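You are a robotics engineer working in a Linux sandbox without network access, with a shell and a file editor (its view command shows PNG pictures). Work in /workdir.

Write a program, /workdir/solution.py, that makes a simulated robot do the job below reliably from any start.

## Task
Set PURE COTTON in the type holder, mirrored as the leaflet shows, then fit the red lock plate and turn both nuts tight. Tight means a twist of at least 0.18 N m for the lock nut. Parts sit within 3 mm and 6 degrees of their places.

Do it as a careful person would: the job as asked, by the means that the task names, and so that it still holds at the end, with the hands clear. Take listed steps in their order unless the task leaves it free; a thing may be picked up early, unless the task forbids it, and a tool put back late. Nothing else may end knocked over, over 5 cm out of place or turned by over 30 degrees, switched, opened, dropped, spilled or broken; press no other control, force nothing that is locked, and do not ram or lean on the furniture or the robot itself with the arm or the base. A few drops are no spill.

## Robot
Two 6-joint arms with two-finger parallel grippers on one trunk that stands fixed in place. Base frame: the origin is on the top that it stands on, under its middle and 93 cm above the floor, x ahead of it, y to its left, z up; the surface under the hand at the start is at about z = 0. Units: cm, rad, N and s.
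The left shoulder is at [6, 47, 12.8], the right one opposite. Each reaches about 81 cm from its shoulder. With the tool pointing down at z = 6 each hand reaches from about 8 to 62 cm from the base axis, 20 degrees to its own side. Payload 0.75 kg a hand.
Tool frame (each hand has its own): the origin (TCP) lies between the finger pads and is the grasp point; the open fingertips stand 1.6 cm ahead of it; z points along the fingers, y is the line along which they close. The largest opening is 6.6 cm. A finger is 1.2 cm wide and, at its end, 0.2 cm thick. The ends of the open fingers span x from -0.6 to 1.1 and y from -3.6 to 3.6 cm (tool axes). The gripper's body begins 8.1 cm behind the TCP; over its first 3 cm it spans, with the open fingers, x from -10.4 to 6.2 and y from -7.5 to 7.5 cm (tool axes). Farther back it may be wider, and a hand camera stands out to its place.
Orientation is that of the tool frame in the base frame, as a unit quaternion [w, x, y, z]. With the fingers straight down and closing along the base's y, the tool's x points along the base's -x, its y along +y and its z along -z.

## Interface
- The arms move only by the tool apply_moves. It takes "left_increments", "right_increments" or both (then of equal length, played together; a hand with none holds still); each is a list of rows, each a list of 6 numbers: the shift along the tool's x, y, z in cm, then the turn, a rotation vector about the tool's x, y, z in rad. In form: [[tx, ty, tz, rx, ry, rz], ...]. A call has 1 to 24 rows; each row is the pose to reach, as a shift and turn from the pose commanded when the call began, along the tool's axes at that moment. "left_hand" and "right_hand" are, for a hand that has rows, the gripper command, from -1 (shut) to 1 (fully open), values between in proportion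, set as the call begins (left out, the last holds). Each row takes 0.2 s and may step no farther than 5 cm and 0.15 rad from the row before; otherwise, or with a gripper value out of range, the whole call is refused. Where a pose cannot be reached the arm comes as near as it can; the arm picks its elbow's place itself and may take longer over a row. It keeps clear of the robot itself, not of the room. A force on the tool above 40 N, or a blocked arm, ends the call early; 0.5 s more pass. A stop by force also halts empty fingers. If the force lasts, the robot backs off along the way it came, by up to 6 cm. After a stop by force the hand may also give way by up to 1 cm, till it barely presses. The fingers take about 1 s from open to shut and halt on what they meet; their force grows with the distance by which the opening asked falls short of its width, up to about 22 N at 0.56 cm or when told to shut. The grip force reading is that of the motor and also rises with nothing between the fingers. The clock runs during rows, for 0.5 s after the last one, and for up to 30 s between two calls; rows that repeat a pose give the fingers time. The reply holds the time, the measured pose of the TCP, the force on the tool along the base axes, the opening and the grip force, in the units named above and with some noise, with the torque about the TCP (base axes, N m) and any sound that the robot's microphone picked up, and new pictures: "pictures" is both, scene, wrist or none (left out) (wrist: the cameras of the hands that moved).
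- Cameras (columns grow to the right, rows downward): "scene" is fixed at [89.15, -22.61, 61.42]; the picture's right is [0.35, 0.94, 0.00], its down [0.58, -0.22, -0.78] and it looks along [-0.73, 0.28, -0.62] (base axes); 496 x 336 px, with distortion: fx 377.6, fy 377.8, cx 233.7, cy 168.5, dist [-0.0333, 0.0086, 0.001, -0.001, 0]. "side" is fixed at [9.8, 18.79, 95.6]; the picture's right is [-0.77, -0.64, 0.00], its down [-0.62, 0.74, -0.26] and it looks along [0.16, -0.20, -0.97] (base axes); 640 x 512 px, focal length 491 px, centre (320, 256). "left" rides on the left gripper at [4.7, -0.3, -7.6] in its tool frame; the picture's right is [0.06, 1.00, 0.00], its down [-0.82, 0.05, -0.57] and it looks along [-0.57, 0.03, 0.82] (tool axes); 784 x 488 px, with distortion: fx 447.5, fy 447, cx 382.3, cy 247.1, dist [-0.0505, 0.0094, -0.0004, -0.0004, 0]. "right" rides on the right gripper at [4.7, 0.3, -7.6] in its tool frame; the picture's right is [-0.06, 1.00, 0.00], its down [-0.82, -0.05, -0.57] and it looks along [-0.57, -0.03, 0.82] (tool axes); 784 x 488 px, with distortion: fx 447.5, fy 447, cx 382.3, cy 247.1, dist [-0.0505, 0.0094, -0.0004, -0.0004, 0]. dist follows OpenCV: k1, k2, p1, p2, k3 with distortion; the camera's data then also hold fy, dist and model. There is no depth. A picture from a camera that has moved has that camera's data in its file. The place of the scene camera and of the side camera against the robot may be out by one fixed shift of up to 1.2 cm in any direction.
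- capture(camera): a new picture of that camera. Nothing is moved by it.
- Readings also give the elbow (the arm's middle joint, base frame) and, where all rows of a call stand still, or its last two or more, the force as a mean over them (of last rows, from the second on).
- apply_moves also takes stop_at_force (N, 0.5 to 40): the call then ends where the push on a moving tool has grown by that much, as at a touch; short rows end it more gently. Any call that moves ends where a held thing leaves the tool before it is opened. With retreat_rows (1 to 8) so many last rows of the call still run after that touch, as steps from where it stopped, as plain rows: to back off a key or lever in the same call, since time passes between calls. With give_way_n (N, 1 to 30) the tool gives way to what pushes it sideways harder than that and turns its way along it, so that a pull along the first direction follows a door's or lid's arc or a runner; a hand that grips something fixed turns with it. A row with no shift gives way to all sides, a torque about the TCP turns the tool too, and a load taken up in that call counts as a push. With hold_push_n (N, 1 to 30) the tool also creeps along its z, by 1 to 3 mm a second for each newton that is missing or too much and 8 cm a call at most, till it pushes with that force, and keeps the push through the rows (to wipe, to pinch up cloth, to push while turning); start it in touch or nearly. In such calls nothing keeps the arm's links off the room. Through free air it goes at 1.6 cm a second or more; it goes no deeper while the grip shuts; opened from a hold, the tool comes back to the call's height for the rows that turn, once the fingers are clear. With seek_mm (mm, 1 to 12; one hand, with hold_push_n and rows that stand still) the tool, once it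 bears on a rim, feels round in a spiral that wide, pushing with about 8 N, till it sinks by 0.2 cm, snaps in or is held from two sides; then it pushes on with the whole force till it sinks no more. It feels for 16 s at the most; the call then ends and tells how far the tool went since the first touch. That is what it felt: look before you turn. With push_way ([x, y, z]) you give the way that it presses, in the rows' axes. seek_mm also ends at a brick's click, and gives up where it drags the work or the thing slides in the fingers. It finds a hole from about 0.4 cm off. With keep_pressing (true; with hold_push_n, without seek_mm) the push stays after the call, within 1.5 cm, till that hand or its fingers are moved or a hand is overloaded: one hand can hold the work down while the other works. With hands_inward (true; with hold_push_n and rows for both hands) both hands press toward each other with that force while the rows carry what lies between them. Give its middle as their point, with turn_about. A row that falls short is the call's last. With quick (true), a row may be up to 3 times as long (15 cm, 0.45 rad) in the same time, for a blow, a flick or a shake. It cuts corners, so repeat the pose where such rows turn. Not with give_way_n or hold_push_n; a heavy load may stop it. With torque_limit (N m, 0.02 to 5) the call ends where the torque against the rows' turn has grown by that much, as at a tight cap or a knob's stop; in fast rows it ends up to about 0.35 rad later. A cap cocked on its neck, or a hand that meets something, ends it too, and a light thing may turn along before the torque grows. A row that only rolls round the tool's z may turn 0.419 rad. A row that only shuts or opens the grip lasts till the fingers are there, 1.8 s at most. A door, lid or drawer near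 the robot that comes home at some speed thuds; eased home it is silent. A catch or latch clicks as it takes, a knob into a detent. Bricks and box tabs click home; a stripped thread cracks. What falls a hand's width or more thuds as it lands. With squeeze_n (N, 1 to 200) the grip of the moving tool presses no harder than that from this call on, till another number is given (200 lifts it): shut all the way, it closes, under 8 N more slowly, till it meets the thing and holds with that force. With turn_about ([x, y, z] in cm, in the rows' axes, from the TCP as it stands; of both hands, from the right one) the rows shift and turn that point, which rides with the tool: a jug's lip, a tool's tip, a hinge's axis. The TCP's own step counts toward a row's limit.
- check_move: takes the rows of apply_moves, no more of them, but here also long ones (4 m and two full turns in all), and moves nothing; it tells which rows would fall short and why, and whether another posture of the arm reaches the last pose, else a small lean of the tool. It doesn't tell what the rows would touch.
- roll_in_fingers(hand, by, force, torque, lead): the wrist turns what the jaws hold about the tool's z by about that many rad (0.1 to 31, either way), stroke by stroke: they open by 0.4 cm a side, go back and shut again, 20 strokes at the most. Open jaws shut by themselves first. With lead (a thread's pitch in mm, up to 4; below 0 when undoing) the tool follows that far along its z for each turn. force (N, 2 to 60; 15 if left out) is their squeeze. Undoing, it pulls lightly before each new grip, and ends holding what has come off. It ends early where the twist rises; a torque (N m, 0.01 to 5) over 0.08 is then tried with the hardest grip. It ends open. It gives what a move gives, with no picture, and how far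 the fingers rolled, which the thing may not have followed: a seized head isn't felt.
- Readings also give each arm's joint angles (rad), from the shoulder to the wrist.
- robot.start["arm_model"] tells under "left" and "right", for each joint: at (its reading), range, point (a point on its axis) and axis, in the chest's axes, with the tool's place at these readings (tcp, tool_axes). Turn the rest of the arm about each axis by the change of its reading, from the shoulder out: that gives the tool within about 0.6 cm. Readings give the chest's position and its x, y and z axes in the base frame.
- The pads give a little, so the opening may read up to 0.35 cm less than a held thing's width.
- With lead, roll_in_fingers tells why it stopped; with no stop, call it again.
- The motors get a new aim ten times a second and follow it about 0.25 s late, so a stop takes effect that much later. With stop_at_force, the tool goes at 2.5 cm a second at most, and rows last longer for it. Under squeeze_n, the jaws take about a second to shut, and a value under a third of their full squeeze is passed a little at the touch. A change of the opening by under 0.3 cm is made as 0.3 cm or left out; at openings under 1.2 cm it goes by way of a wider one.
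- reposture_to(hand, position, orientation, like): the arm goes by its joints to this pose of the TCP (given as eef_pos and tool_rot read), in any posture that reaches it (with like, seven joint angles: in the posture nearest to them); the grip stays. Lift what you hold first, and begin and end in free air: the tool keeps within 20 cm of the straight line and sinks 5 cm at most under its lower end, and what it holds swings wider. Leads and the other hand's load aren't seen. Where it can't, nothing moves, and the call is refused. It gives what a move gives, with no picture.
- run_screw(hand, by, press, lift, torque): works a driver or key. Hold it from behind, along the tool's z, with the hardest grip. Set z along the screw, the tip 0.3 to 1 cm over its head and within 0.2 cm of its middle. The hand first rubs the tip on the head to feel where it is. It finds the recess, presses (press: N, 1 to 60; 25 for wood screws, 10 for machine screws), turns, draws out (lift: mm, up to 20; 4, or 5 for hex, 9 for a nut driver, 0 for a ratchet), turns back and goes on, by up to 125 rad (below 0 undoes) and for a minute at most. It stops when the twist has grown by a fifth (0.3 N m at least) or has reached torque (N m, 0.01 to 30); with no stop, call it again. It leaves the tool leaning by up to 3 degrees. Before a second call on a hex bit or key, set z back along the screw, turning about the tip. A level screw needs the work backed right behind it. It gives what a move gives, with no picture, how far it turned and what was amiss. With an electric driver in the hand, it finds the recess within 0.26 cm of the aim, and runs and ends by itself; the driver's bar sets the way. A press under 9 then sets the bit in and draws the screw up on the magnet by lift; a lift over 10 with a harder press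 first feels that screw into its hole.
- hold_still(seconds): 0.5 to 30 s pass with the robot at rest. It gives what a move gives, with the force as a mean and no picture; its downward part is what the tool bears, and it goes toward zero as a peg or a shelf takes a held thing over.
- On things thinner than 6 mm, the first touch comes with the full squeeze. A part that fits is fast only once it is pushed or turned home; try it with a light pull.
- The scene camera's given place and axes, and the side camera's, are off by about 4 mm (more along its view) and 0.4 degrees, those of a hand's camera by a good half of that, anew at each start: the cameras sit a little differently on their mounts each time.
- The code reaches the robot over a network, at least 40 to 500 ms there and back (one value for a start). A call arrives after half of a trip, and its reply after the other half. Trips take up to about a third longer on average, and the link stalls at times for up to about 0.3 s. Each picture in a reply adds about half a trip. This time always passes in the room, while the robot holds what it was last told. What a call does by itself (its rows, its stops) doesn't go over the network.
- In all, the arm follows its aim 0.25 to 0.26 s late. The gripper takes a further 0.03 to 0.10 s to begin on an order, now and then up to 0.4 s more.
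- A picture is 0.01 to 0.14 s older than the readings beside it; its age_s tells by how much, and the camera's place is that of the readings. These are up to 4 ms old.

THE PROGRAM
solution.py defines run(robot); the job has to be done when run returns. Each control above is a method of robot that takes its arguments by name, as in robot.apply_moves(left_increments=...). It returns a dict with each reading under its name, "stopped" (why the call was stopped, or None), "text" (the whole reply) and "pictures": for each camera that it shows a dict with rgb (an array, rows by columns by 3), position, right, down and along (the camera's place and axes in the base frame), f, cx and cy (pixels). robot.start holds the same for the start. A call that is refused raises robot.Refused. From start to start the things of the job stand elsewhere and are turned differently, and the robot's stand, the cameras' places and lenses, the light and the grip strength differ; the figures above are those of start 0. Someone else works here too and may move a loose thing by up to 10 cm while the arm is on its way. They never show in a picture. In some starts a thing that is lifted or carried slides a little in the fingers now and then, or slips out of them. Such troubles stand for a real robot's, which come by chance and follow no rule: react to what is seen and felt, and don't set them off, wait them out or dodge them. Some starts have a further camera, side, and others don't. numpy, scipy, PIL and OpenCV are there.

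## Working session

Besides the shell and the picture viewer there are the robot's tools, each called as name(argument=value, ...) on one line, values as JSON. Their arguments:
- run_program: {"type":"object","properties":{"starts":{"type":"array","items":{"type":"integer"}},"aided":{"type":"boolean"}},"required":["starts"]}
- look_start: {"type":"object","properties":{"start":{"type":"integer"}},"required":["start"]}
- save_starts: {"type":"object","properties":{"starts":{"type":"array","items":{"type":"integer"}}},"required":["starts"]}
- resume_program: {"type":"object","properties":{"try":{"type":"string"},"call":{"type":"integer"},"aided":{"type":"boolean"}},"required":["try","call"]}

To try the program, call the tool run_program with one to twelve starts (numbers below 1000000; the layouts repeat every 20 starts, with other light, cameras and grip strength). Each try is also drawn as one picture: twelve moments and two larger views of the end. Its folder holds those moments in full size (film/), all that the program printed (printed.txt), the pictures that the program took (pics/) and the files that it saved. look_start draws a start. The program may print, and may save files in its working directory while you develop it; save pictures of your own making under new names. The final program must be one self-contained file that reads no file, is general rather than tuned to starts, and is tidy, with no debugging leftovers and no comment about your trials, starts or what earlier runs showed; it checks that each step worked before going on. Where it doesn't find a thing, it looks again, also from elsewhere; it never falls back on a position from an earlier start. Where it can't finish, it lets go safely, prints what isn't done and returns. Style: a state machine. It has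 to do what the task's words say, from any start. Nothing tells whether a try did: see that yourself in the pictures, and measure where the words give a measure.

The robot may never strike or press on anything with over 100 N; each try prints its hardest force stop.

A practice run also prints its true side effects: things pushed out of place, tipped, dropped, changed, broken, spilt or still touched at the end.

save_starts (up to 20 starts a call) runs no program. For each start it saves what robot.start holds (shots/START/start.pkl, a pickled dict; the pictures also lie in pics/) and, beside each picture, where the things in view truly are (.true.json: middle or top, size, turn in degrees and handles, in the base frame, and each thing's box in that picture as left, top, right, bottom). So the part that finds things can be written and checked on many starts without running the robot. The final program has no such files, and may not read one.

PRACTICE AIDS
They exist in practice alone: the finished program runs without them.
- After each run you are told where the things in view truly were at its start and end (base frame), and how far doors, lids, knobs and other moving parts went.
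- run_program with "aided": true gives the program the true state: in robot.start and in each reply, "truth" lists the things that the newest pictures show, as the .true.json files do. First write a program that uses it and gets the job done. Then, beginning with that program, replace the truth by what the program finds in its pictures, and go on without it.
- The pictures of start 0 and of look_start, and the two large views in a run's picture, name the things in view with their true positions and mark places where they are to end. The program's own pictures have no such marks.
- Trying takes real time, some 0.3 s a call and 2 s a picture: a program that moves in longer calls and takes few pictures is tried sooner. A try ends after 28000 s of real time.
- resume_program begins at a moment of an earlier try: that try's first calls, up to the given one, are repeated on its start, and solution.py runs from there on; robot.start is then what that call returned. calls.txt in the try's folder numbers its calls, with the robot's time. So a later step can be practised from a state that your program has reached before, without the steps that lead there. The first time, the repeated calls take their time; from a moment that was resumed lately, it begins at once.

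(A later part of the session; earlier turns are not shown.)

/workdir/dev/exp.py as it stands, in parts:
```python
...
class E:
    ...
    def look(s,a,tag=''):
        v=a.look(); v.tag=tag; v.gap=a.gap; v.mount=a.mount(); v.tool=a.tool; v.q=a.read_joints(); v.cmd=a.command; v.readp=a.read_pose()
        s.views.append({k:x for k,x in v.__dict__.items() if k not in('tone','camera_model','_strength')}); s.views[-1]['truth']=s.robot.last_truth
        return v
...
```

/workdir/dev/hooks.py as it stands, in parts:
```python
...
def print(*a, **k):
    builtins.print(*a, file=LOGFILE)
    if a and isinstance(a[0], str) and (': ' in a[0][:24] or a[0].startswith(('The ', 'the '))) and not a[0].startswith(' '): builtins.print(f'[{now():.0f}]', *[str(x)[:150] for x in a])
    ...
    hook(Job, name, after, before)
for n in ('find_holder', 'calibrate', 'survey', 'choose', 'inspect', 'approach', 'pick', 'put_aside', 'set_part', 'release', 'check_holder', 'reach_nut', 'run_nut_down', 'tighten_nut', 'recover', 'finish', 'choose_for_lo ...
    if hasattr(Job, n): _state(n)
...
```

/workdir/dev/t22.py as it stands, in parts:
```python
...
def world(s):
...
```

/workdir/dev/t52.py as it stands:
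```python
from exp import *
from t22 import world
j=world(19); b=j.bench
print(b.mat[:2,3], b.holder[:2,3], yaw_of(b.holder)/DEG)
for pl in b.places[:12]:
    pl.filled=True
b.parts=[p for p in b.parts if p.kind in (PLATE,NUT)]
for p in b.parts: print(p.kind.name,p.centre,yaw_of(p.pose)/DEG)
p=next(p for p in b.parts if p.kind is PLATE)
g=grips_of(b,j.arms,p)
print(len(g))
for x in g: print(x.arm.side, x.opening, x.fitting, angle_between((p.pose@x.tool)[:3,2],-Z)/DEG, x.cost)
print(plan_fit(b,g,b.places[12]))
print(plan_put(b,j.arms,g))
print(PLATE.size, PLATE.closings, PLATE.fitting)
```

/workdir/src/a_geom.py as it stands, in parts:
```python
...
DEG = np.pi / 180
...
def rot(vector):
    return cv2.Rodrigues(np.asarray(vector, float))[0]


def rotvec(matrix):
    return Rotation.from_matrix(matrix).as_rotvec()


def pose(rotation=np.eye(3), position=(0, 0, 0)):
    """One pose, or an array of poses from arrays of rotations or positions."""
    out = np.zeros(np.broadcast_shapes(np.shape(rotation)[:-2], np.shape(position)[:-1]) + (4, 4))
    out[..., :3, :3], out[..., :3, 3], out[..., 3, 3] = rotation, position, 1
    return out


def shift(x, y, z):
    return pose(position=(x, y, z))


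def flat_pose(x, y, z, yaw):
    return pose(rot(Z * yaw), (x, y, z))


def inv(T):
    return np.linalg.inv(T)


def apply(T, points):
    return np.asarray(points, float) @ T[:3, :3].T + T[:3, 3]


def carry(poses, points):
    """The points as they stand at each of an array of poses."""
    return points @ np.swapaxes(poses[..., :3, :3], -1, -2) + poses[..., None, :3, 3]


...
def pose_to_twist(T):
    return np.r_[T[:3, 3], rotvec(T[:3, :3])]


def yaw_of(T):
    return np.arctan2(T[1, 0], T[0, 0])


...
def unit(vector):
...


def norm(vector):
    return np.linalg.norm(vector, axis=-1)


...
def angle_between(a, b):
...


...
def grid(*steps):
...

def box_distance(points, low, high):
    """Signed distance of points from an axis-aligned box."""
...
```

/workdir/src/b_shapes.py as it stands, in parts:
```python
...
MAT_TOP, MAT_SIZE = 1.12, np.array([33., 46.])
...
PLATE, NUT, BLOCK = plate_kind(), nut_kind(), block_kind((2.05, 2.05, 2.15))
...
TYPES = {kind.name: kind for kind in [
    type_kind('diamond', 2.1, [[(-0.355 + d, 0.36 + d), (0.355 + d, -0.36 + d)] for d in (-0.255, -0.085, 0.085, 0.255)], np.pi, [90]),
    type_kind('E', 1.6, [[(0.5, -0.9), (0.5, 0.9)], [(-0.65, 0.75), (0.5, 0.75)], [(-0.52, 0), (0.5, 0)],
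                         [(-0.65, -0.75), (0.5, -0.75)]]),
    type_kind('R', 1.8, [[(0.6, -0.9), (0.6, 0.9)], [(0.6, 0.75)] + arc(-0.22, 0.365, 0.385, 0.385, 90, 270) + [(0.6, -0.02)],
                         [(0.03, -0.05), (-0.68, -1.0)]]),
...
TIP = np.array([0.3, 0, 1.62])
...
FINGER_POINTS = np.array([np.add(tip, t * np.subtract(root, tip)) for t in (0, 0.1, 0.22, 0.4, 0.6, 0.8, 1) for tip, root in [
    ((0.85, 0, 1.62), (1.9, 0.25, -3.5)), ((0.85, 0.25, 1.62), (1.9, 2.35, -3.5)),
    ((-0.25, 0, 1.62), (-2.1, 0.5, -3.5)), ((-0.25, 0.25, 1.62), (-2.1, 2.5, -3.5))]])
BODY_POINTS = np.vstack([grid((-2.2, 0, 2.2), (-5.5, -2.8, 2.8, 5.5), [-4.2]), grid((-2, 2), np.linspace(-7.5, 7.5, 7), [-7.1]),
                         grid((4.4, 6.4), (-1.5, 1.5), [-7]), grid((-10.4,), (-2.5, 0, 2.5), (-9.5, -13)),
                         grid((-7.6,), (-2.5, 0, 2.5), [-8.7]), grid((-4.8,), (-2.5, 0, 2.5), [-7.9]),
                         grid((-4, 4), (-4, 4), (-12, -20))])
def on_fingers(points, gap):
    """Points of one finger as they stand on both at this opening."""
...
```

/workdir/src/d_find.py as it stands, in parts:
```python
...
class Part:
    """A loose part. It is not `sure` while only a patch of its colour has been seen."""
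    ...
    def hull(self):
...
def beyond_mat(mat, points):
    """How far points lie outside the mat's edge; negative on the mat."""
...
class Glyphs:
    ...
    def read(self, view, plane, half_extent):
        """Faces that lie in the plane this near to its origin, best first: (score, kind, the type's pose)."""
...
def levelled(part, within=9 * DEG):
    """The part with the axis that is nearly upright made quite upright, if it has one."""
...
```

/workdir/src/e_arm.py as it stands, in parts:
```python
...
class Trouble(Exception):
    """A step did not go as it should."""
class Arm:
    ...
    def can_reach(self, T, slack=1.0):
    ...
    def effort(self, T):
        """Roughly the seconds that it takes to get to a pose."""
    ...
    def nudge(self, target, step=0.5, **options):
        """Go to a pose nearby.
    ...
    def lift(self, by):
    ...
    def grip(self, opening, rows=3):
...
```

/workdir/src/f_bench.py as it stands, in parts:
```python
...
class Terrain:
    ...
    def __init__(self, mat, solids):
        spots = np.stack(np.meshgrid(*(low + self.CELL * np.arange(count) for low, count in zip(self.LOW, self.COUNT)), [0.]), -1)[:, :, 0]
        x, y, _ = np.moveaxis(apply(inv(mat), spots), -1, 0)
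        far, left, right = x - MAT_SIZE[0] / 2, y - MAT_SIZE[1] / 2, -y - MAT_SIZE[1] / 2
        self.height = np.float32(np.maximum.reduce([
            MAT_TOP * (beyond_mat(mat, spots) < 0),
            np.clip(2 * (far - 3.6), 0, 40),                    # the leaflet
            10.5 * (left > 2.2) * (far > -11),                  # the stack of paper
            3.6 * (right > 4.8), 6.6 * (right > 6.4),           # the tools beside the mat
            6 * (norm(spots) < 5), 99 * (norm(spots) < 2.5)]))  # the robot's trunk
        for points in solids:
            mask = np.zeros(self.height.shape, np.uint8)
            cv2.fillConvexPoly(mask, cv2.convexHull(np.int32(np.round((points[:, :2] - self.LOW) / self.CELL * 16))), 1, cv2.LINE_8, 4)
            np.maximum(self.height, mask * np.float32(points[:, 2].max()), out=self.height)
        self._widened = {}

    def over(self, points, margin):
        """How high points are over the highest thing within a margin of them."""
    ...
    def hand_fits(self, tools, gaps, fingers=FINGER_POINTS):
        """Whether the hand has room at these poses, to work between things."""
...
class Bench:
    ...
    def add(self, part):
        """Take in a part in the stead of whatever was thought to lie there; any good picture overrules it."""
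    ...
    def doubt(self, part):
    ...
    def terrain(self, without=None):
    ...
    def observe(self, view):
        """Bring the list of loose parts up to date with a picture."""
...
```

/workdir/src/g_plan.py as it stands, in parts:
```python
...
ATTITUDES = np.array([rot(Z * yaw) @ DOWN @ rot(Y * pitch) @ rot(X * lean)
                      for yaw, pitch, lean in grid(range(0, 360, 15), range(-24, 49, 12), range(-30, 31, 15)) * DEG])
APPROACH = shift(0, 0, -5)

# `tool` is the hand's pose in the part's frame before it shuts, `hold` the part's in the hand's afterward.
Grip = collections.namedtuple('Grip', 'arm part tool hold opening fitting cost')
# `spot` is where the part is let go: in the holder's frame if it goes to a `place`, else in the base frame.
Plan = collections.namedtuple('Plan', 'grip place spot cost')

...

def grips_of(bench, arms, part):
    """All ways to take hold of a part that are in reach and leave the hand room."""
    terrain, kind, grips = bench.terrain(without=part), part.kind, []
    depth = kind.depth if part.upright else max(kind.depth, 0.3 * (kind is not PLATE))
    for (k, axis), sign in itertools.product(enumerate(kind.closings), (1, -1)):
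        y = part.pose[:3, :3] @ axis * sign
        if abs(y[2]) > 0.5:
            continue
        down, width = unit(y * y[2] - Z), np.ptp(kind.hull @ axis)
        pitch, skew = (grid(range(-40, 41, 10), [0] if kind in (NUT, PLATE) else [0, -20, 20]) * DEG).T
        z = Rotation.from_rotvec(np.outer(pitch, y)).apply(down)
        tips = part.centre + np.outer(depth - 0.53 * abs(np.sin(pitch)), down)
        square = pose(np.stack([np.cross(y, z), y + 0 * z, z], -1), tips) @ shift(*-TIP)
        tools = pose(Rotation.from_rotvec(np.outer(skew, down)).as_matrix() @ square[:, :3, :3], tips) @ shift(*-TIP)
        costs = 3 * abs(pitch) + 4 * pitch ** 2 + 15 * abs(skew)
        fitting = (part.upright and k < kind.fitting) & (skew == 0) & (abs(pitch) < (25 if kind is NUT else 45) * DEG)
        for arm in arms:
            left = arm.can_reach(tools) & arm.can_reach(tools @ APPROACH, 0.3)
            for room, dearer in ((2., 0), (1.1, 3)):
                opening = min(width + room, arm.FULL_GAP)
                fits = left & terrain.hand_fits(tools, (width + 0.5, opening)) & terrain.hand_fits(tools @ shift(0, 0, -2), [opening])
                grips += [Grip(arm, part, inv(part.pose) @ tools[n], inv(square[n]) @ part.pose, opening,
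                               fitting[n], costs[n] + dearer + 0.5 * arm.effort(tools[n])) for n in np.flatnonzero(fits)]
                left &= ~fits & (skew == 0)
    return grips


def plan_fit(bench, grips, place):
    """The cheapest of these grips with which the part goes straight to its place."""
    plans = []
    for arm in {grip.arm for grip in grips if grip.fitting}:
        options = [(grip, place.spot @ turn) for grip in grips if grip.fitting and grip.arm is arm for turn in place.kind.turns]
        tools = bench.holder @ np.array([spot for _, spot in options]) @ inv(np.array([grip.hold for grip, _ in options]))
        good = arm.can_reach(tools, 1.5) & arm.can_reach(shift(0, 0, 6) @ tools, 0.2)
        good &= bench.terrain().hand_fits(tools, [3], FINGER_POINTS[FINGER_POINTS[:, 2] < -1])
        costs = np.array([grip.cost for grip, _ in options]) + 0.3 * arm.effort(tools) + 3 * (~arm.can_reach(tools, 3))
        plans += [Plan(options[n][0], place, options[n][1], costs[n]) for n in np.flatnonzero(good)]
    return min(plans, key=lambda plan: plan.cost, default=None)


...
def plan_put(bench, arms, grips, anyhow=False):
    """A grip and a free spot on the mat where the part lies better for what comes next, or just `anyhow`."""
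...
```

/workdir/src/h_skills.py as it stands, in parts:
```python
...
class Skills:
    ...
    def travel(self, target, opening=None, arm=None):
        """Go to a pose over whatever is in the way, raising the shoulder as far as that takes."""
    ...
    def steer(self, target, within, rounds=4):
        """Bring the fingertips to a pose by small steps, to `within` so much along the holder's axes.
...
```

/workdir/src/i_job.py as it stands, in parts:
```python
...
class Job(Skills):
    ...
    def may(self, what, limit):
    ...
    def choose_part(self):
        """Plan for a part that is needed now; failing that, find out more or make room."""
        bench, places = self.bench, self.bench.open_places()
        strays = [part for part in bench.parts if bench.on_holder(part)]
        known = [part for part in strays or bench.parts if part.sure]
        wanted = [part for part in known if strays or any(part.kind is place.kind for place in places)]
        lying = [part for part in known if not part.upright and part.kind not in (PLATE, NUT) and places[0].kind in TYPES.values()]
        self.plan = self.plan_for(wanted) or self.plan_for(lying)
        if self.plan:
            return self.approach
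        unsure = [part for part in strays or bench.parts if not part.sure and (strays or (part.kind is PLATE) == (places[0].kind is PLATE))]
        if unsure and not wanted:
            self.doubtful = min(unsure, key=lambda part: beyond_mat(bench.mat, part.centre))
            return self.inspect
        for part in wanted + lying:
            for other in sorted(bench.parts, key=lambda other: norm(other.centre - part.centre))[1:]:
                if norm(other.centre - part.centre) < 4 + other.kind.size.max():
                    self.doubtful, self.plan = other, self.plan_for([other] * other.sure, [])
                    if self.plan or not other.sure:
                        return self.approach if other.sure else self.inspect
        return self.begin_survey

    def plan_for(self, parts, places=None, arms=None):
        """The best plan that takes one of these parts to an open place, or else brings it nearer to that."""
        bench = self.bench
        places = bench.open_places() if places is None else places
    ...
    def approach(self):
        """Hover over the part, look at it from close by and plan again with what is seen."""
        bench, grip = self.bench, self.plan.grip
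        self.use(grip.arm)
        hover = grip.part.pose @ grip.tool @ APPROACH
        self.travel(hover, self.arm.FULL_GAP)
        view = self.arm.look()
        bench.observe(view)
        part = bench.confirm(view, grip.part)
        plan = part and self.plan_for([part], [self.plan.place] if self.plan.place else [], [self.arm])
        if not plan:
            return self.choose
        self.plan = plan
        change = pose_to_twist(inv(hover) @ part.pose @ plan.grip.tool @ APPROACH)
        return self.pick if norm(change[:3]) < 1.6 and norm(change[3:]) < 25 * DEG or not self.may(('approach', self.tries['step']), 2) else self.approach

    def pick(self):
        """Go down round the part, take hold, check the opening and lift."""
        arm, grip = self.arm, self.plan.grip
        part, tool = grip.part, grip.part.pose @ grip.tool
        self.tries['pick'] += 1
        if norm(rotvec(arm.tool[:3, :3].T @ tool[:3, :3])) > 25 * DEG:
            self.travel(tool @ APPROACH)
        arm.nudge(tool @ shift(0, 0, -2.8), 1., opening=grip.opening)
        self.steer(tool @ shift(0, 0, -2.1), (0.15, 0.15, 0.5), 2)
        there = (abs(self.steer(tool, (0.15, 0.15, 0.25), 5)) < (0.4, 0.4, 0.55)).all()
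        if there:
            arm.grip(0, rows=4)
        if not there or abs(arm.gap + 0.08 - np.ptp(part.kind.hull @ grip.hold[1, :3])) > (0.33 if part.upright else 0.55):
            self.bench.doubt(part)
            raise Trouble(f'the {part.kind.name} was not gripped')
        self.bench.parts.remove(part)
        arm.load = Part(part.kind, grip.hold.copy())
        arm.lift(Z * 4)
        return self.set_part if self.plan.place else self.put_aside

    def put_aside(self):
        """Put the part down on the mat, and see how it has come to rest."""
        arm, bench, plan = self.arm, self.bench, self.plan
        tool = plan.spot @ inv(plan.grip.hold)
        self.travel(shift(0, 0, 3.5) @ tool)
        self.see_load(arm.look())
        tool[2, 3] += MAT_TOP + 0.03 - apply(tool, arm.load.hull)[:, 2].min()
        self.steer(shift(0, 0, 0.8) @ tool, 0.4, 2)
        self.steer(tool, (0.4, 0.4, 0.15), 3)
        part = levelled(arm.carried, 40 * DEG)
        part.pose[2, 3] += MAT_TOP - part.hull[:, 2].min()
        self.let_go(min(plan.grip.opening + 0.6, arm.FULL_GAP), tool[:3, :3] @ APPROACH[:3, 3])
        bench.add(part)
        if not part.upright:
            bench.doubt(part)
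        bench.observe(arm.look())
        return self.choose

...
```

```bash
cd /workdir; cp -r src backups/src5; python3 - <<'EOF'
import re
p='src/f_bench.py'; s=open(p).read()
old=s[s.index("        x, y, _ = np.moveaxis(apply(inv(mat), spots), -1, 0)"):s.index("        for points in solids:")]
new='''        far, right = np.moveaxis(apply(inv(mat), spots)[..., :2] * (1, -1) - MAT_SIZE / 2, -1, 0)
        paper = apply(inv(mat @ flat_pose(7.4, 24.6, 0, 11 * DEG)), spots)[..., :2].min(-1)
        self.height = np.float32(np.maximum.reduce([
            MAT_TOP * (beyond_mat(mat, spots) < 0),
            np.clip(2 * (far - 3.6), 0, 40),                    # the leaflet
            11.7 * (paper > 0),                                 # the stack of paper
            3.6 * (right > 4.8), 6.6 * (right > 6.4),           # the tools beside the mat
            6 * (norm(spots) < 5), 99 * (norm(spots) < 2.5)]))  # the robot's trunk
'''
s=s.replace(old,new); open(p,'w').write(s)
EOF
cat build.sh; cat dev/lib.py; ./build.sh dev; cd dev; cat > t58.py <<'EOF'
from exp import *
from t22 import world
# coverage of the planner for single parts at random places
def attempt(j,p,place):
    b=j.bench; b.parts=[p]
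    for step in range(4):
        g=grips_of(b,j.arms,p); plan=plan_fit(b,g,place)
        if plan: return step
        plan=plan_put(b,j.arms,g)
        if not plan: return -1 if not g else -2
        p.pose=plan.spot; levelled(p,.7); p.pose[2,3]+=MAT_TOP-p.hull[:,2].min()
    return -3
def sample(rng,b,what):
    while True:
        k={'plate':PLATE,'nut':NUT}.get(what) or TYPES[rng.choice(list('ERUPNOTC'))]
        c=np.array([rng.uniform(-21,21),rng.uniform(-27,27),0]); R=rot(Z*rng.uniform(0,7)); d=box_distance(c[:2],-MAT_SIZE/2,MAT_SIZE/2)
        if what=='lying':
            if not 1.2<d<3.8 or c[0]>19: continue
            out=unit(np.array([box_distance((c+e*.1)[:2],-MAT_SIZE/2,MAT_SIZE/2)-d for e in(X,Y)]+[0]))
            R=rot(Z*(np.arctan2(out[1],out[0])+rng.normal(0,.5)))@rot(Y*np.pi/2)@rot(Z*np.pi/2*rng.integers(4))
        elif d>-.3-(what=='plate'): continue
        p=Part(k,b.mat@pose(R,c)@shift(*-k.middle)); p.pose[2,3]+=(0 if what=='lying' else MAT_TOP)-p.hull[:,2].min()
        b.parts=[]
        if b.terrain().over(p.hull,0.25).min()>-.1 and b.terrain().over(p.centre,1.5)>0: return p,c
if __name__=='__main__':
  rng=np.random.default_rng(int(sys.argv[2]) if len(sys.argv)>2 else 0)
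  for what in sys.argv[1].split(','):
    res=[]
    for s in range(0,20,2):
        j=world(s+len(what)%2); b=j.bench
        for n in range(30):
            p,c=sample(rng,b,what); place=next(pl for pl in b.places if pl.kind is p.kind)
            for pl in b.places: pl.filled=pl in place.after
            yaw=yaw_of(p.pose)/DEG; r=attempt(j,p,place); res.append(r)
            if r<0: print(what,s,b.mat[0,3],c[:2].round(1),round(yaw),r,flush=True)
    print(what,collections.Counter(res),flush=True)
EOF
(timeout 570 python3 t58.py plate,nut > /tmp/o1 &  timeout 570 python3 t58.py type,lying > /tmp/o2; wait); cat /tmp/o1 /tmp/o2
```

```text
#!/bin/sh
# build.sh            -> final solution.py ;  build.sh dev [extra.py] -> with logging hooks
cd /workdir
cat src/*.py > solution.py
if [ "$1" = dev ]; then cat dev/hooks.py $2 >> solution.py; fi
python3 -m py_compile solution.py
import glob,pickle,sys,time
exec(''.join(open(f).read() for f in sorted(glob.glob('/workdir/src/*.py'))))
np.set_printoptions(precision=2,suppress=True,linewidth=170)
def load(s): return pickle.load(open(f'/workdir/shots/{s}/start.pkl','rb'))
def views(run):
    L=pickle.load(open(f'/workdir/runs/{run}/log.pkl','rb'))
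    for tag,c,r in L:
        for h,p in r.get('pictures',{}).items():
            v=View(p); v.tag=tag; v.cmd=c; v.r=r; v.h=h; yield v
def draw(v,cam,bodies,im=None,col=(0,0,255),sc=1):
    if im is None: im=cv2.resize(v.rgb[:,:,::-1],None,fx=sc,fy=sc,interpolation=cv2.INTER_CUBIC)
    for b in bodies:
        for p in visible_edges(v,cam,b,bodies)[1]:
            p=(p+.5)*sc-.5; cv2.circle(im,(int(p[0]*16),int(p[1]*16)),16,col,-1,cv2.LINE_AA,4)
    return im
def sheet(ims,cols,out='a',sc=1):
    ims=[cv2.resize(i,None,fx=sc,fy=sc,interpolation=cv2.INTER_AREA) for i in ims]
    H=max(i.shape[0] for i in ims);W=max(i.shape[1] for i in ims)
    ims=[cv2.copyMakeBorder(i,0,H-i.shape[0],0,W-i.shape[1],0) for i in ims]
    while len(ims)%cols: ims.append(ims[0]*0)
    cv2.imwrite(f'/workdir/view/{out}.png',np.vstack([np.hstack(ims[i:i+cols]) for i in range(0,len(ims),cols)]))
def label(im,t,at=(4,14)):
    im=np.ascontiguousarray(im); cv2.putText(im,str(t),at,0,.5,(0,255,255),1); return im
plate 0 37.5 [ 4.  -8.8] 157 -1
plate 2 37.5 [10.3 19. ] 56 -1
plate 8 37.5 [-5.1 11.5] -75 -1
plate 8 37.5 [-10.2 -10.4] -135 -1
plate 12 32.3 [ 4.4 -2.7] 177 -1
plate 14 32.3 [-12.7   5.3] -3 -1
plate 16 37.5 [ -8.3 -12.5] 123 -1
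plate 18 32.3 [ 2.1 11.2] -102 -1
plate Counter({0: 262, 1: 30, -1: 8})
nut Counter({0: 300})
type Counter({0: 282, 1: 18})
lying 0 37.5 [18.5 19.4] 109 -1
lying 0 37.5 [ 16.5 -25.8] -109 -1
lying 2 37.5 [17.9 19.3] 103 -1
lying 2 37.5 [18.4 24.4] 61 -1
lying 2 37.5 [17.8 23.4] 16 -1
lying 2 37.5 [ 16.4 -25.4] 17 -1
lying 4 32.3 [18.4 20.6] -87 -1
lying 6 32.3 [ 5.5 25.2] 177 -1
lying 14 32.3 [ 17.4 -25.9] -100 -1
lying 18 32.3 [ 17.9 -25.6] -21 -1
lying Counter({1: 168, 2: 122, -1: 10})
```

```bash
cd /workdir; python3 - <<'EOF'
p='src/g_plan.py'; s=open(p).read()
old=s[s.index("def grips_of"):s.index("def plan_fit")]
new='''def grips_of(bench, arms, part):
    """All ways to take hold of a part that are in reach and leave the hand room.

    A grip that is askew or off the middle only serves to put the part elsewhere.
    """
    terrain, kind, grips = bench.terrain(without=part), part.kind, []
    depth = kind.depth if part.upright else max(kind.depth, 0.3 * (kind is not PLATE))
    pitch, skew, along = grid(np.arange(-40, 41, 10) * DEG, np.array([0] if kind in (NUT, PLATE) else [0, -20, 20, -32, 32]) * DEG,
                              [0, -2.2, 2.2] if kind is PLATE else [0]).T
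    costs = 3 * abs(pitch) + 4 * pitch ** 2 + 15 * abs(skew) + 3 * abs(along)
    for (k, axis), sign in itertools.product(enumerate(kind.closings), (1, -1)):
        y = part.pose[:3, :3] @ axis * sign
        if abs(y[2]) > 0.5:
            continue
        down, width = unit(y * y[2] - Z), np.ptp(kind.hull @ axis)
        z = Rotation.from_rotvec(np.outer(pitch, y)).apply(down)
        tips = part.centre + np.outer(depth - 0.53 * abs(np.sin(pitch)), down) + np.outer(along, np.cross(y, down))
        square = pose(np.stack([np.cross(y, z), y + 0 * z, z], -1), tips) @ shift(*-TIP)
        tools = pose(Rotation.from_rotvec(np.outer(skew, down)).as_matrix() @ square[:, :3, :3], tips) @ shift(*-TIP)
        fitting = (part.upright and k < kind.fitting) & (skew == 0) & (along == 0) & (abs(pitch) < (25 if kind is NUT else 45) * DEG)
        for arm in arms:
            left = arm.can_reach(tools) & arm.can_reach(tools @ APPROACH, 0.3)
            for room, dearer in ((2., 0), (1.1, 3)):
                opening = min(width + room, arm.FULL_GAP)
                fits = left & terrain.hand_fits(tools, (width + 0.5, opening)) & terrain.hand_fits(tools @ shift(0, 0, -2), [opening])
                grips += [Grip(arm, part, inv(part.pose) @ tools[n], inv(square[n]) @ part.pose, opening,
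                               fitting[n], costs[n] + dearer + 0.5 * arm.effort(tools[n])) for n in np.flatnonzero(fits)]
                left &= ~fits & (skew == 0) & (along == 0)
    return grips


'''
s=s.replace(old,new); open(p,'w').write(s)
p='src/i_job.py'; s=open(p).read()
s=s.replace("> (0.33 if part.upright else 0.55):","> (0.33 if grip.fitting else 0.55):"); open(p,'w').write(s)
EOF
cd dev; (timeout 570 python3 t58.py plate > /tmp/o1 &  timeout 570 python3 t58.py type,lying > /tmp/o2; wait); cat /tmp/o1 /tmp/o2; python3 t52.py | cut -c1-200
```

```text
plate 8 37.5 [-5.1 11.5] -75 -1
plate 14 32.3 [-12.7   5.3] -3 -1
plate Counter({0: 262, 1: 36, -1: 2})
type Counter({0: 282, 1: 18})
lying 0 37.5 [18.5 19.4] 109 -1
lying 2 37.5 [17.9 19.3] 103 -1
lying 2 37.5 [18.4 24.4] 61 -1
lying 2 37.5 [17.8 23.4] 16 -1
lying 4 32.3 [18.4 20.6] -87 -1
lying 6 32.3 [ 5.5 25.2] 177 -1
lying Counter({1: 171, 2: 123, -1: 6})
[32.3 -4.3] [29.  -4.4] -90.0
lock plate [43.   14.9   1.57] -98.0
lock nut [44.5  -6.    1.77] -179.0
lock nut [41.1  -0.7   1.77] -166.0
0
None
None
[4.9 9.  0.9] [array([1., 0., 0.])] 1
```

```bash
cd /workdir/dev; cat > t59.py <<'EOF'
from exp import *
from t22 import world
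j=world(19); b=j.bench
b.parts=[p for p in b.parts if p.kind in (PLATE,NUT)]
part=next(p for p in b.parts if p.kind is PLATE); kind=PLATE
terrain=b.terrain(without=part)
for sign in (1,-1):
  for along in (0,-2.2,2.2,-3.6,3.6):
    y=part.pose[:3,0]*sign; down=-Z
    pitch=np.arange(-50,51,10)*DEG
    z = Rotation.from_rotvec(np.outer(pitch, y)).apply(down)
    tips = part.centre + np.outer(.1 - 0.53 * abs(np.sin(pitch)), down) + along*np.cross(y, down)
    tools = pose(np.stack([np.cross(y, z), y + 0 * z, z], -1), tips) @ shift(*-TIP)
    f=np.vstack([p for g in(5.4,6.) for p in on_fingers(FINGER_POINTS,g)])
    print(sign,along,tips[5].round(1)); print('  reach',[(a.can_reach(tools)*1) for a in j.arms]); print('  body',terrain.over(carry(tools,BODY_POINTS),1).min(-1).round(1)); print('  fing',terrain.over(carry(tools,f),.25).min(-1).round(1))
EOF
python3 t59.py
```

```text
1 0 [43.  14.9  1.5]
  reach [array([0, 0, 0, 0, 0, 0, 0, 0, 0, 0, 0]), array([0, 0, 1, 1, 1, 1, 1, 1, 1, 1, 1])]
  body [-8.8 -1.7 -3.7 -3.7 -4.4 -4.4 -4.8 -5.4 -6.2 -5.6 -6.3]
  fing [ 0.3  0.3  0.3  0.3  0.3 -5.1 -5.5 -6.9 -7.4 -8.1 -5.3]
1 -2.2 [40.8 15.2  1.5]
  reach [array([0, 0, 0, 0, 0, 0, 0, 0, 0, 0, 0]), array([0, 0, 1, 1, 1, 1, 1, 1, 1, 1, 1])]
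  body [-5.5 -4.3 -4.8 -4.5 -4.7 -4.4 -4.5 -4.7 -4.  -4.2 -0.3]
  fing [ 0.3  0.3 -4.3 -4.4 -5.8 -6.1  0.3 -4.7 -4.7 -5.9  0.3]
1 2.2 [45.2 14.6  1.5]
  reach [array([0, 0, 0, 0, 0, 0, 0, 0, 0, 0, 0]), array([0, 0, 0, 1, 1, 1, 1, 1, 1, 1, 1])]
  body [-13.3  -5.7  -1.3  -2.4  -4.   -4.4  -4.8  -5.4  -6.2  -7.   -8. ]
  fing [ 0.3  0.3  0.3  0.3  0.3  0.3  0.3 -6.1 -6.7 -7.5 -8.4]
1 -3.6 [39.4 15.4  1.5]
  reach [array([0, 0, 0, 0, 0, 0, 0, 0, 0, 0, 0]), array([0, 1, 1, 1, 1, 1, 1, 1, 1, 1, 1])]
  body [-5.9 -5.2 -4.8 -5.2 -4.7 -4.4 -4.5 -3.9 -4.   2.3 -0.3]
  fing [ 0.3 -4.4 -5.4 -5.5  0.3 -5.1 -4.8 -5.7  0.3  0.3  0.3]
1 3.6 [46.6 14.4  1.5]
  reach [array([0, 0, 0, 0, 0, 0, 0, 0, 0, 0, 0]), array([0, 0, 0, 1, 1, 1, 1, 1, 1, 1, 1])]
  body [-16.3  -8.7  -3.5  -1.1  -1.8  -1.5  -4.8  -5.4  -6.2  -7.   -8. ]
  fing [ 0.3  0.3  0.3  0.3  0.3  0.3  0.3  0.3  0.3  0.3 -8.4]
-1 0 [43.  14.9  1.5]
  reach [array([0, 0, 0, 0, 0, 0, 0, 0, 0, 0, 0]), array([1, 1, 1, 1, 1, 1, 1, 1, 1, 0, 0])]
  body [ -5.9  -5.2  -5.9  -5.2  -4.7  -4.4  -4.1  -3.9  -7.7 -12.6 -16.6]
  fing [-8.3 -7.6 -7.1 -5.8 -5.4  0.3  0.3  0.3  0.3  0.3  0.3]
-1 -2.2 [45.2 14.6  1.5]
  reach [array([0, 0, 0, 0, 0, 0, 0, 0, 0, 0, 0]), array([1, 1, 1, 1, 1, 1, 1, 1, 0, 0, 0])]
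  body [ -7.5  -6.7  -5.9  -5.2  -4.7  -4.4  -2.   -7.3 -12.2 -17.1 -21.1]
  fing [-7.8 -7.  -6.3  0.3  0.3  0.3  0.3  0.3  0.3  0.3  0.3]
-1 2.2 [40.8 15.2  1.5]
  reach [array([0, 0, 0, 0, 0, 0, 0, 0, 0, 0, 0]), array([1, 1, 1, 1, 1, 1, 1, 1, 1, 0, 0])]
  body [ -4.2  -3.8  -4.8  -4.5  -4.7  -4.4  -4.5  -4.7  -4.   -8.1 -12.1]
  fing [-5.6 -5.4 -4.3 -4.4 -6.3 -6.1 -4.8 -4.7  0.3  0.3  0.3]
-1 -3.6 [46.6 14.4  1.5]
  reach [array([0, 0, 0, 0, 0, 0, 0, 0, 0, 0, 0]), array([1, 1, 1, 1, 1, 1, 1, 1, 0, 0, 0])]
  body [ -7.5  -6.7  -5.9  -5.2  -4.7  -1.5  -5.  -10.3 -14.7 -19.6 -23.6]
  fing [0.3 0.3 0.3 0.3 0.3 0.3 0.3 0.3 0.3 0.3 0.3]
-1 3.6 [39.4 15.4  1.5]
  reach [array([0, 0, 0, 0, 0, 0, 0, 0, 0, 0, 0]), array([1, 1, 1, 1, 1, 1, 1, 1, 1, 1, 0])]
  body [ 1.6  3.4 -3.7 -3.7 -4.4 -4.4 -4.8 -5.4 -5.1 -5.6 -9.6]
  fing [ 0.3  0.3 -5.4 -4.4 -4.7  0.3 -4.8 -5.7 -4.7  0.3  0.3]
```

```bash
cd /workdir; cp backups/src5/g_plan.py src/g_plan.py; cp backups/src5/i_job.py src/i_job.py; python3 - <<'EOF'
p='src/g_plan.py'; s=open(p).read()
s=s.replace('''# `tool` is the hand's pose in the part's frame before it shuts, `hold` the part's in the hand's afterward.
''','''# `tool` is the hand's pose in the part's frame before it shuts, `hold` the part's in the hand's afterward.
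# With no `opening` the fingers stand shut beside the part, to push it.
''')
s=s.replace('''# `spot` is where the part is let go: in the holder's frame if it goes to a `place`, else in the base frame.
''','''# `spot` is where the part is left: in the holder's frame if it goes to a `place`, else in the base frame.
''')
s=s.replace('''def grips_of(bench, arms, part):''','''def can_approach(arm, terrain, tools):
    """Whether the hand gets to these poses, from where it hovers and looks."""
    hovers = tools @ APPROACH
    return arm.can_reach(tools) & arm.can_reach(hovers, 0.3) & terrain.hand_fits(hovers, [arm.FULL_GAP])


def grips_of(bench, arms, part):''')
s=s.replace("left = arm.can_reach(tools) & arm.can_reach(tools @ APPROACH, 0.3)","left = can_approach(arm, terrain, tools)")
s=s.rstrip('\n')+'''


def plan_push(bench, arms, part):
    """A push on one side of a part that has no room for a grip, which slides it to where it has."""
    around, terrain, hull, there = bench.terrain(), bench.terrain(without=part), part.hull, part.pose
    sides = [unit(axis * (sign, sign, 0)) for axis in there[:3, :3].T for sign in (1, -1) if abs(axis[2]) < 0.5]
    plans = []
    for way, length in itertools.product(sides, (2.5, 4.5)):
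        steps = pose(position=np.outer(np.linspace(0, length, 4), way))
        part.pose = steps[-1] @ there
        over_edge = beyond_mat(bench.mat, part.centre) > -1.5 and hull[:, 2].min() > MAT_TOP / 2
        room = not over_edge and terrain.over(carry(steps, hull), 0.25).min() > -0.4 and len(grips_of(bench, arms, part))
        part.pose = there
        tip = part.centre + way * (((hull - part.centre) @ way).min() - 1.1)
        tools = pose(ATTITUDES, (*tip[:2], hull[:, 2].min() + 0.35)) @ shift(*-TIP)
        stroke = shift(*way * 0.6) @ steps[:, None] @ tools
        for arm in arms if room else []:
            good = can_approach(arm, around, tools) & around.hand_fits(tools, [0]) & (arm.can_reach(stroke) & terrain.hand_fits(stroke, [0])).all(0)
            costs = 6 * angle_between(tools[:, :3, 2], -Z) + 0.3 * arm.effort(tools) - np.log(room)
            plans += [Plan(Grip(arm, part, inv(there) @ tools[n], None, 0, False, costs[n]), None, steps[-1] @ there, costs[n])
                      for n in np.flatnonzero(good)]
    return min(plans, key=lambda plan: plan.cost, default=None)


'''
open(p,'w').write(s)
p='dev/t58.py'; s=open(p).read()
s=s.replace("        if not plan: return -1","        if not plan:\n            plan=plan_push(b,j.arms,p); plan and print('   push',plan.grip.arm.side,(plan.spot-p.pose)[:3,3],round(angle_between((p.pose@plan.grip.tool)[:3,2],-Z)/DEG),round(plan.cost,1))\n        if not plan: return -1")
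open(p,'w').write(s)
EOF
cd dev; echo "
pl=plan_push(b,j.arms,p); print(pl.grip.arm.side,(pl.spot-p.pose)[:3,3],p.pose@pl.grip.tool,pl.cost)" >> t52.py; time python3 t52.py | cut -c1-200;  (timeout 570 python3 t58.py plate,nut > /tmp/o1 &  timeout 570 python3 t58.py type,lying > /tmp/o2; wait); cat /tmp/o1 /tmp/o2; 
```

```text
[32.3 -4.3] [29.  -4.4] -90.0
lock plate [43.   14.9   1.57] -98.0
lock nut [44.5  -6.    1.77] -179.0
lock nut [41.1  -0.7   1.77] -166.0
0
None
None
[4.9 9.  0.9] [array([1., 0., 0.])] 1
left [-4.46  0.63  0.  ] [[-0.25 -0.97  0.05 48.53]
 [-0.94  0.26  0.2  14.08]
 [-0.21  0.   -0.98  3.12]
 [ 0.    0.    0.    1.  ]] 0.3631935989619768
   push right [1.75 4.14 0.  ] 0 -2.2
   push left [ 2.07 -1.41  0.  ] 24 2.1
plate 8 37.5 [-5.1 11.5] -75 -1
   push right [-3.18  3.19  0.  ] 0 -2.9
plate 12 32.3 [ 4.4 -2.7] 177 -1
   push right [0.2 4.5 0. ] 0 -2.6
   push right [-3.76 -2.48  0.  ] 0 -2.1
   push left [ 2.45 -0.52  0.  ] 0 -1.9
plate Counter({0: 262, 1: 35, -1: 2, 2: 1})
nut Counter({0: 300})
type Counter({0: 282, 1: 18})
lying 0 37.5 [18.5 19.4] 109 -1
lying 0 37.5 [ 16.5 -25.8] -109 -1
lying 2 37.5 [17.9 19.3] 103 -1
lying 2 37.5 [18.4 24.4] 61 -1
lying 2 37.5 [17.8 23.4] 16 -1
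lying 2 37.5 [ 16.4 -25.4] 17 -1
lying 4 32.3 [18.4 20.6] -87 -1
lying 6 32.3 [ 5.5 25.2] 177 -1
lying 14 32.3 [ 17.4 -25.9] -100 -1
lying 18 32.3 [ 17.9 -25.6] -21 -1
lying Counter({1: 164, 2: 126, -1: 10})
real	0m1.340s
user	0m1.470s
sys	0m0.066s
```

```bash
cd /workdir; python3 - <<'EOF'
p='src/g_plan.py'; s=open(p).read()
s=s.replace("terrain.over(carry(steps, hull), 0.25).min() > -0.4","terrain.over(carry(steps[1:], hull), 0).min() > -0.4")
open(p,'w').write(s)
p='src/i_job.py'; s=open(p).read()
s=s.replace('''                        return self.approach if other.sure else self.inspect
        return self.begin_survey
''','''                        return self.approach if other.sure else self.inspect
            self.plan = plan_push(bench, self.arms, part)
            if self.plan:
                return self.approach
        return self.begin_survey
''')
old=s[s.index("        plan = part and self.plan_for([part]"):s.index("    def put_aside(self):")]
new='''        places = [self.plan.place] if self.plan.place else []
        plan = part and (self.plan_for([part], places, [self.arm]) or not grip.opening and plan_push(bench, [self.arm], part))
        if not plan:
            return self.choose
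        self.plan = plan
        change = pose_to_twist(inv(hover) @ part.pose @ plan.grip.tool @ APPROACH)
        near = norm(change[:3]) < 1.6 and norm(change[3:]) < 25 * DEG
        return self.go_down if near or not self.may(('approach', self.tries['step']), 2) else self.approach

    def go_down(self):
        """Lower the fingers round the part, or beside it."""
        arm, grip = self.arm, self.plan.grip
        tool = grip.part.pose @ grip.tool
        if norm(rotvec(arm.tool[:3, :3].T @ tool[:3, :3])) > 25 * DEG:
            self.travel(tool @ APPROACH)
        arm.nudge(tool @ shift(0, 0, -2.8), 1., opening=grip.opening)
        self.steer(tool @ shift(0, 0, -2.1), (0.15, 0.15, 0.5), 2)
        if (abs(self.steer(tool, (0.15, 0.15, 0.25), 5)) > (0.4, 0.4, 0.55)).any():
            self.bench.doubt(grip.part)
            raise Trouble('the fingers do not get down to the part')
        return self.pick if grip.opening else self.push

    def pick(self):
        """Take hold, check the opening and lift."""
        arm, grip = self.arm, self.plan.grip
        part = grip.part
        self.tries['pick'] += 1
        arm.grip(0, rows=4)
        if abs(arm.gap + 0.08 - np.ptp(part.kind.hull @ grip.hold[1, :3])) > (0.33 if part.upright else 0.55):
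            self.bench.doubt(part)
            raise Trouble('the part was not gripped')
        self.bench.parts.remove(part)
        arm.load = Part(part.kind, grip.hold.copy())
        arm.lift(Z * 4)
        return self.set_part if self.plan.place else self.put_aside

    def push(self):
        """Slide the part along with the shut fingers, and see where it has come to."""
        arm, part = self.arm, self.plan.grip.part
        tool, way = part.pose @ self.plan.grip.tool, (self.plan.spot - part.pose)[:3, 3]
        for length in np.linspace(0, norm(way) + 0.8, 5)[1:]:
            self.steer(shift(*unit(way) * length) @ tool, 0.3, 2)
        part.pose = self.plan.spot
        self.bench.add(part)
        arm.lift(tool[:3, :3] @ APPROACH[:3, 3] - 0.5 * unit(way))
        arm.grip(arm.FULL_GAP)
        self.bench.observe(arm.look())
        return self.choose

'''
s=s.replace(old,new)
open(p,'w').write(s)
p='dev/hooks.py'; s=open(p).read()
s=s.replace("'approach', 'pick',","'approach', 'go_down', 'push', 'pick',")
open(p,'w').write(s)
EOF
cat dev/notypes.py; ./build.sh dev; for r in 130 132 137; do echo == $r; grep -n "does not go in" runs/025_start$r/log.txt; done; cat dev/lg.sh; dev/lg.sh 025_start137 800 1000 | cut -c1-170 | head -150
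```

```text
_lp = list_places
def list_places():
    P = _lp()[-3:]; P[0].after = []; return P
== 130
604:set_part: the lock plate does not go in
== 132
640:set_part: the lock plate does not go in
== 137
734:set_part: the lock plate does not go in
762:set_part: the lock plate does not go in
793:set_part: the lock plate does not go in
#!/bin/sh
# lg.sh RUN from to  -> log lines between these times
awk -v a=$2 -v b=$3 '{ if (match($0,/t=[0-9]+/)) t=substr($0,RSTART+2,RLENGTH-2)+0; if (t>=a && t<=b) print }' /workdir/runs/$1/log.txt
         nudge miss [-0.22 -0.05 -0.24]  F [-5. -3. -4.] t=802
   look #109 left t=803
      holder 0.84 off [ 0.01 -0.05  0.14 -0.15  0.09  0.08] at [23.68 -0.66] -99.1 true [23.5, -0.7] -99.0
      place C 0.78 n113 off [ 0.1  -0.03 -0.    0.03 -0.    0.18]
check_holder t=803 cpu=66 left
   look #110 left t=806
      holder 0.84 off [ 0.05 -0.09  0.11  0.31  0.18 -0.02] at [23.59 -0.69] -99.2 true [23.5, -0.7] -99.0
      place diamond 0.86 n78 off [-0.   -0.03  0.    0.01 -0.   -0.58]
      place E 0.82 n99 off [ 0.   -0.02  0.    0.01 -0.   -0.02]
      place R 0.74 n103 off [-0.    0.02  0.   -0.01 -0.   -0.51]
      place U 0.76 n90 off [-0.02  0.03  0.   -0.02 -0.01  0.31]
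      place N 0.85 n116 off [-0.01  0.02 -0.   -0.01 -0.    0.2 ]
      place O 0.85 n111 off [-0.    0.03 -0.   -0.01 -0.    0.21]
      place T 0.79 n99 off [-0.   -0.02  0.    0.03  0.   -0.16]
      place T 0.81 n88 off [-0.01 -0.02  0.    0.02  0.   -0.24]
   look #111 left t=810
      holder 0.84 off [-0.1   0.03  0.    0.32  0.3  -0.1 ] at [23.64 -0.6 ] -99.3 true [23.5, -0.7] -99.0
      place P 0.78 n88 off [-0.03  0.01  0.   -0.01 -0.01 -0.  ]
      place diamond 0.84 n102 off [ 0.03  0.02 -0.   -0.02  0.02 -0.04]
      place O 0.88 n122 off [ 0.04 -0.   -0.    0.01  0.01  0.26]
      place C 0.84 n131 off [ 0.12 -0.04 -0.    0.03  0.02 -0.24]
approach t=810 cpu=68 left
   left lock plate@[47.12  7.44  1.78]y-90t0 -> place tooltilt 10 open 6.6 cost 2.7
   look #112 left t=815
      searched 0.95 n122 moved [ 0.   -0.07  0.06  0.17  0.02  0.1 ]
      confirm lock plate@[47.11  7.43  1.91]y-90t0
pick t=815 cpu=68 left
         nudge miss [0.16 0.13 0.93]  F [-14. -21.  -3.] t=817
         nudge miss [-0.12 -0.09 -0.86]  F [ 6. 10. -0.] t=819
         nudge miss [-0.08  0.04 -0.22]  F [-3. -4. -3.] t=821
        steer [-0.08  0.04 -0.22]
         nudge miss [0.01 0.06 0.38]  F [-1. -2. -2.] t=824
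         nudge miss [0.05 0.01 0.24]  F [3. 5. 1.] t=825
        steer [0.05 0.01 0.24]
         shut gap 4.82 gf 32.4
         nudge miss [-0.07 -0.14 -0.72]  F [-6. -9. -6.] t=829
set_part t=829 cpu=68 left
   look #113 left t=832
      load 0.92 n118 vs plan [-0.   -0.01 -0.27 -0.29  0.28 -0.  ] gap 4.82
      holder 0.86 off [ 0.11  0.08  0.21 -0.02  0.6   0.24] at [23.69 -0.72] -99.0 true [23.5, -0.7] -99.0
         nudge miss [0.04 0.08 0.34]  F [-15.  -7.  -6.] t=835
        steer [0.04 0.08 0.34]
   look #114 left t=835
      load 0.94 n118 vs plan [-0.   -0.01 -0.27 -0.26  0.39  0.01] gap 4.82
      holder 0.85 off [ 0.    0.02  0.22 -0.11  0.55  0.03] at [23.72 -0.73] -99.0 true [23.5, -0.7] -99.0
         nudge miss [ 0.09 -0.    0.33]  F [7. 2. 1.] t=838
         nudge miss [-0.14  0.01  0.03]  F [ 1.  1. -2.] t=840
         nudge miss [ 0.07 -0.01 -0.21] trim F [18.  8.  2.] t=841
         nudge miss [-0.13  0.02  0.03] trim F [-15.  -8.  -6.] t=843
         nudge miss [0.13 0.01 0.06] trim F [15.  7.  2.] t=844
        steer [ 0.13  0.03 -0.09]
         nudge miss [-0.04  0.01  0.5 ]  F [-15.  -7.  -3.] t=846
        steer [-0.05  0.01  0.  ]
         nudge miss [-0.03  0.01  0.35]  F [4. 1. 7.] t=848
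        steer [-0.03  0.01  0.  ]
         nudge miss [0.02 0.09 0.51]  F [-4. -2.  7.] t=849
         nudge miss [-0.04  0.07 -0.06] trim F [5. 3. 8.] t=851
         nudge miss [0.04 0.09 0.  ] trim F [0. 0. 6.] t=852
        steer [ 0.01  0.09 -0.06]
         nudge miss [0.04 0.05 0.45]  F [-4. -1.  8.] t=854
        steer [ 0.03  0.05 -0.  ]
set_part: the lock plate does not go in
recover t=854 cpu=69 left
         nudge miss [ 0.07 -0.16 -0.94]  F [-8. -3. -3.] t=858
choose_for_load t=858 cpu=70 left
set_part t=858 cpu=70 left
   look #115 left t=860
      load 0.93 n118 vs plan [ 0.   -0.    0.01 -0.24 -0.08 -0.01] gap 4.82
      holder 0.85 off [ 0.04 -0.08  0.22 -0.07  0.55  0.07] at [23.63 -0.76] -98.9 true [23.5, -0.7] -99.0
         nudge miss [ 0.01 -0.09 -0.38]  F [-3. -1. -5.] t=862
        steer [ 0.01 -0.09 -0.38]
   look #116 left t=862
      load 0.92 n118 vs plan [-0.   -0.    0.01 -0.28 -0.06 -0.01] gap 4.82
      holder 0.86 off [0.01 0.05 0.24 0.01 0.66 0.01] at [23.68 -0.78] -98.9 true [23.5, -0.7] -99.0
         nudge miss [ 0.12 -0.07  0.51]  F [-19.  -9.  -5.] t=865
         nudge miss [-0.05  0.02 -0.21]  F [8. 4. 0.] t=866
        steer [-0.05  0.02 -0.21]
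         nudge miss [ 0.04 -0.04  0.41]  F [13.  5.  6.] t=868
        steer [ 0.03 -0.04 -0.  ]
         nudge miss [ 0.07 -0.02  0.39]  F [-17.  -9.  -4.] t=870
        steer [ 0.07 -0.02 -0.  ]
         nudge miss [0.06 0.07 0.45]  F [6. 2. 8.] t=871
         nudge miss [ 0.    0.07 -0.  ] trim F [3. 1. 4.] t=873
         nudge miss [-0.03  0.13  0.  ] trim F [2. 0. 5.] t=874
        steer [ 0.02  0.13 -0.  ]
         nudge miss [0.06 0.15 0.47]  F [-17.  -7.   1.] t=876
         nudge miss [-0.01  0.14 -0.05] trim F [-15.  -6.   1.] t=878
         nudge miss [-0.03  0.01 -0.  ] trim F [-20.  -8.   0.] t=879
        steer [ 0.01  0.01 -0.05]
set_part: the lock plate does not go in
recover t=879 cpu=71 left
         nudge miss [ 0.03 -0.16 -1.15]  F [14.  8.  3.] t=883
choose_for_load t=883 cpu=71 left
set_part t=883 cpu=71 left
   look #117 left t=885
      load 0.93 n118 vs plan [ 0.    0.01  0.01  0.41 -0.11 -0.  ] gap 4.82
      holder 0.86 off [-0.05 -0.04  0.23  0.04  0.53  0.03] at [23.65 -0.72] -98.9 true [23.5, -0.7] -99.0
         nudge miss [ 0.05 -0.05 -0.28]  F [20.  9.  2.] t=888
        steer [ 0.05 -0.05 -0.28]
   look #118 left t=888
      load 0.92 n118 vs plan [ 0.    0.    0.01  0.41 -0.06  0.03] gap 4.82
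      holder 0.85 off [ 0.03  0.03  0.22 -0.13  0.64  0.01] at [23.67 -0.76] -98.9 true [23.5, -0.7] -99.0
         nudge miss [-0.03 -0.07 -0.  ]  F [-14.  -6.  -5.] t=890
         nudge miss [0.05 0.   0.21] trim F [16.  8.  1.] t=892
        steer [0.02 0.   0.2 ]
         nudge miss [-0.03 -0.07  0.31]  F [19.  9.  8.] t=894
         nudge miss [ 0.   -0.07  0.  ] trim F [ 0.  0. -0.] t=895
         nudge miss [0.11 0.07 0.21] trim F [-2. -2. -1.] t=897
        steer [0.07 0.07 0.21]
         nudge miss [0.11 0.19 0.5 ]  F [3. 1. 4.] t=898
         nudge miss [ 0.08  0.16 -0.  ] trim F [7. 4. 3.] t=900
         nudge miss [ 0.04  0.14 -0.06] trim F [12.  6.  4.] t=901
        steer [ 0.04  0.14 -0.06]
         nudge miss [-0.07  0.01  0.51]  F [-11.  -6.  -0.] t=903
         nudge miss [-0.07 -0.   -0.  ] trim F [1. 1. 2.] t=905
         nudge miss [-0.1  -0.09  0.06] trim F [-15.  -8.  -2.] t=906
        steer [-0.1  -0.08  0.06]
         nudge miss [-0.04 -0.07  0.45]  F [ 8.  5. 12.] t=908
         nudge miss [ 0.02 -0.02 -0.  ] trim F [-4. -2.  5.] t=910
        steer [-0.03 -0.02 -0.  ]
set_part: the lock plate does not go in
recover t=910 cpu=72 left
         nudge miss [ 0.1  -0.17 -1.32]  F [8. 4. 0.] t=913
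choose_for_load t=913 cpu=72 left
put_aside t=913 cpu=72 left
   look #119 left t=916
      load 0.93 n118 vs plan [ 0.    0.    0.01 -0.26 -0.13 -0.04] gap 4.82
         nudge miss [-0.15 -0.13 -0.27]  F [-8. -6. -3.] t=919
        steer [-0.15 -0.13 -0.27]
         nudge miss [0.01 0.02 0.23]  F [-7. -6. -1.] t=920
         nudge miss [0.03 0.09 0.23]  F [7. 5. 3.] t=922
         nudge miss [-0.03  0.05  0.25]  F [-4. -3.  0.] t=923
        steer [-0.03  0.05  0.25]
         nudge miss [ 0.15 -0.12 -0.95]  F [6. 5. 0.] t=927
   look #120 left t=927
approach t=927 cpu=72 left
   left lock plate@[35.26 -0.89  1.78]y-110t0 -> place tooltilt 10 open 6.6 cost 1.2
   look #121 left t=930
      searched 0.94 n111 moved [-0.   -0.    0.01 -0.02  0.11  0.01]
      confirm lock plate@[35.29 -0.77  1.71]y-110t0
pick t=930 cpu=73 left
         nudge miss [-0.18 -0.19 -0.26]  F [-5. -4. -2.] t=932
         nudge miss [-0.07 -0.11 -0.05]  F [-7. -5. -2.] t=934
        steer [-0.07 -0.11 -0.05]
         nudge miss [-0.    0.02 -0.05]  F [4. 2. 0.] t=936
        steer [-0.    0.02 -0.05]
         shut gap 4.82 gf 32.8
         nudge miss [-0.08 -0.12 -0.65]  F [-3. -3. -5.] t=940
set_part t=940 cpu=73 left
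   look #122 left t=942
```

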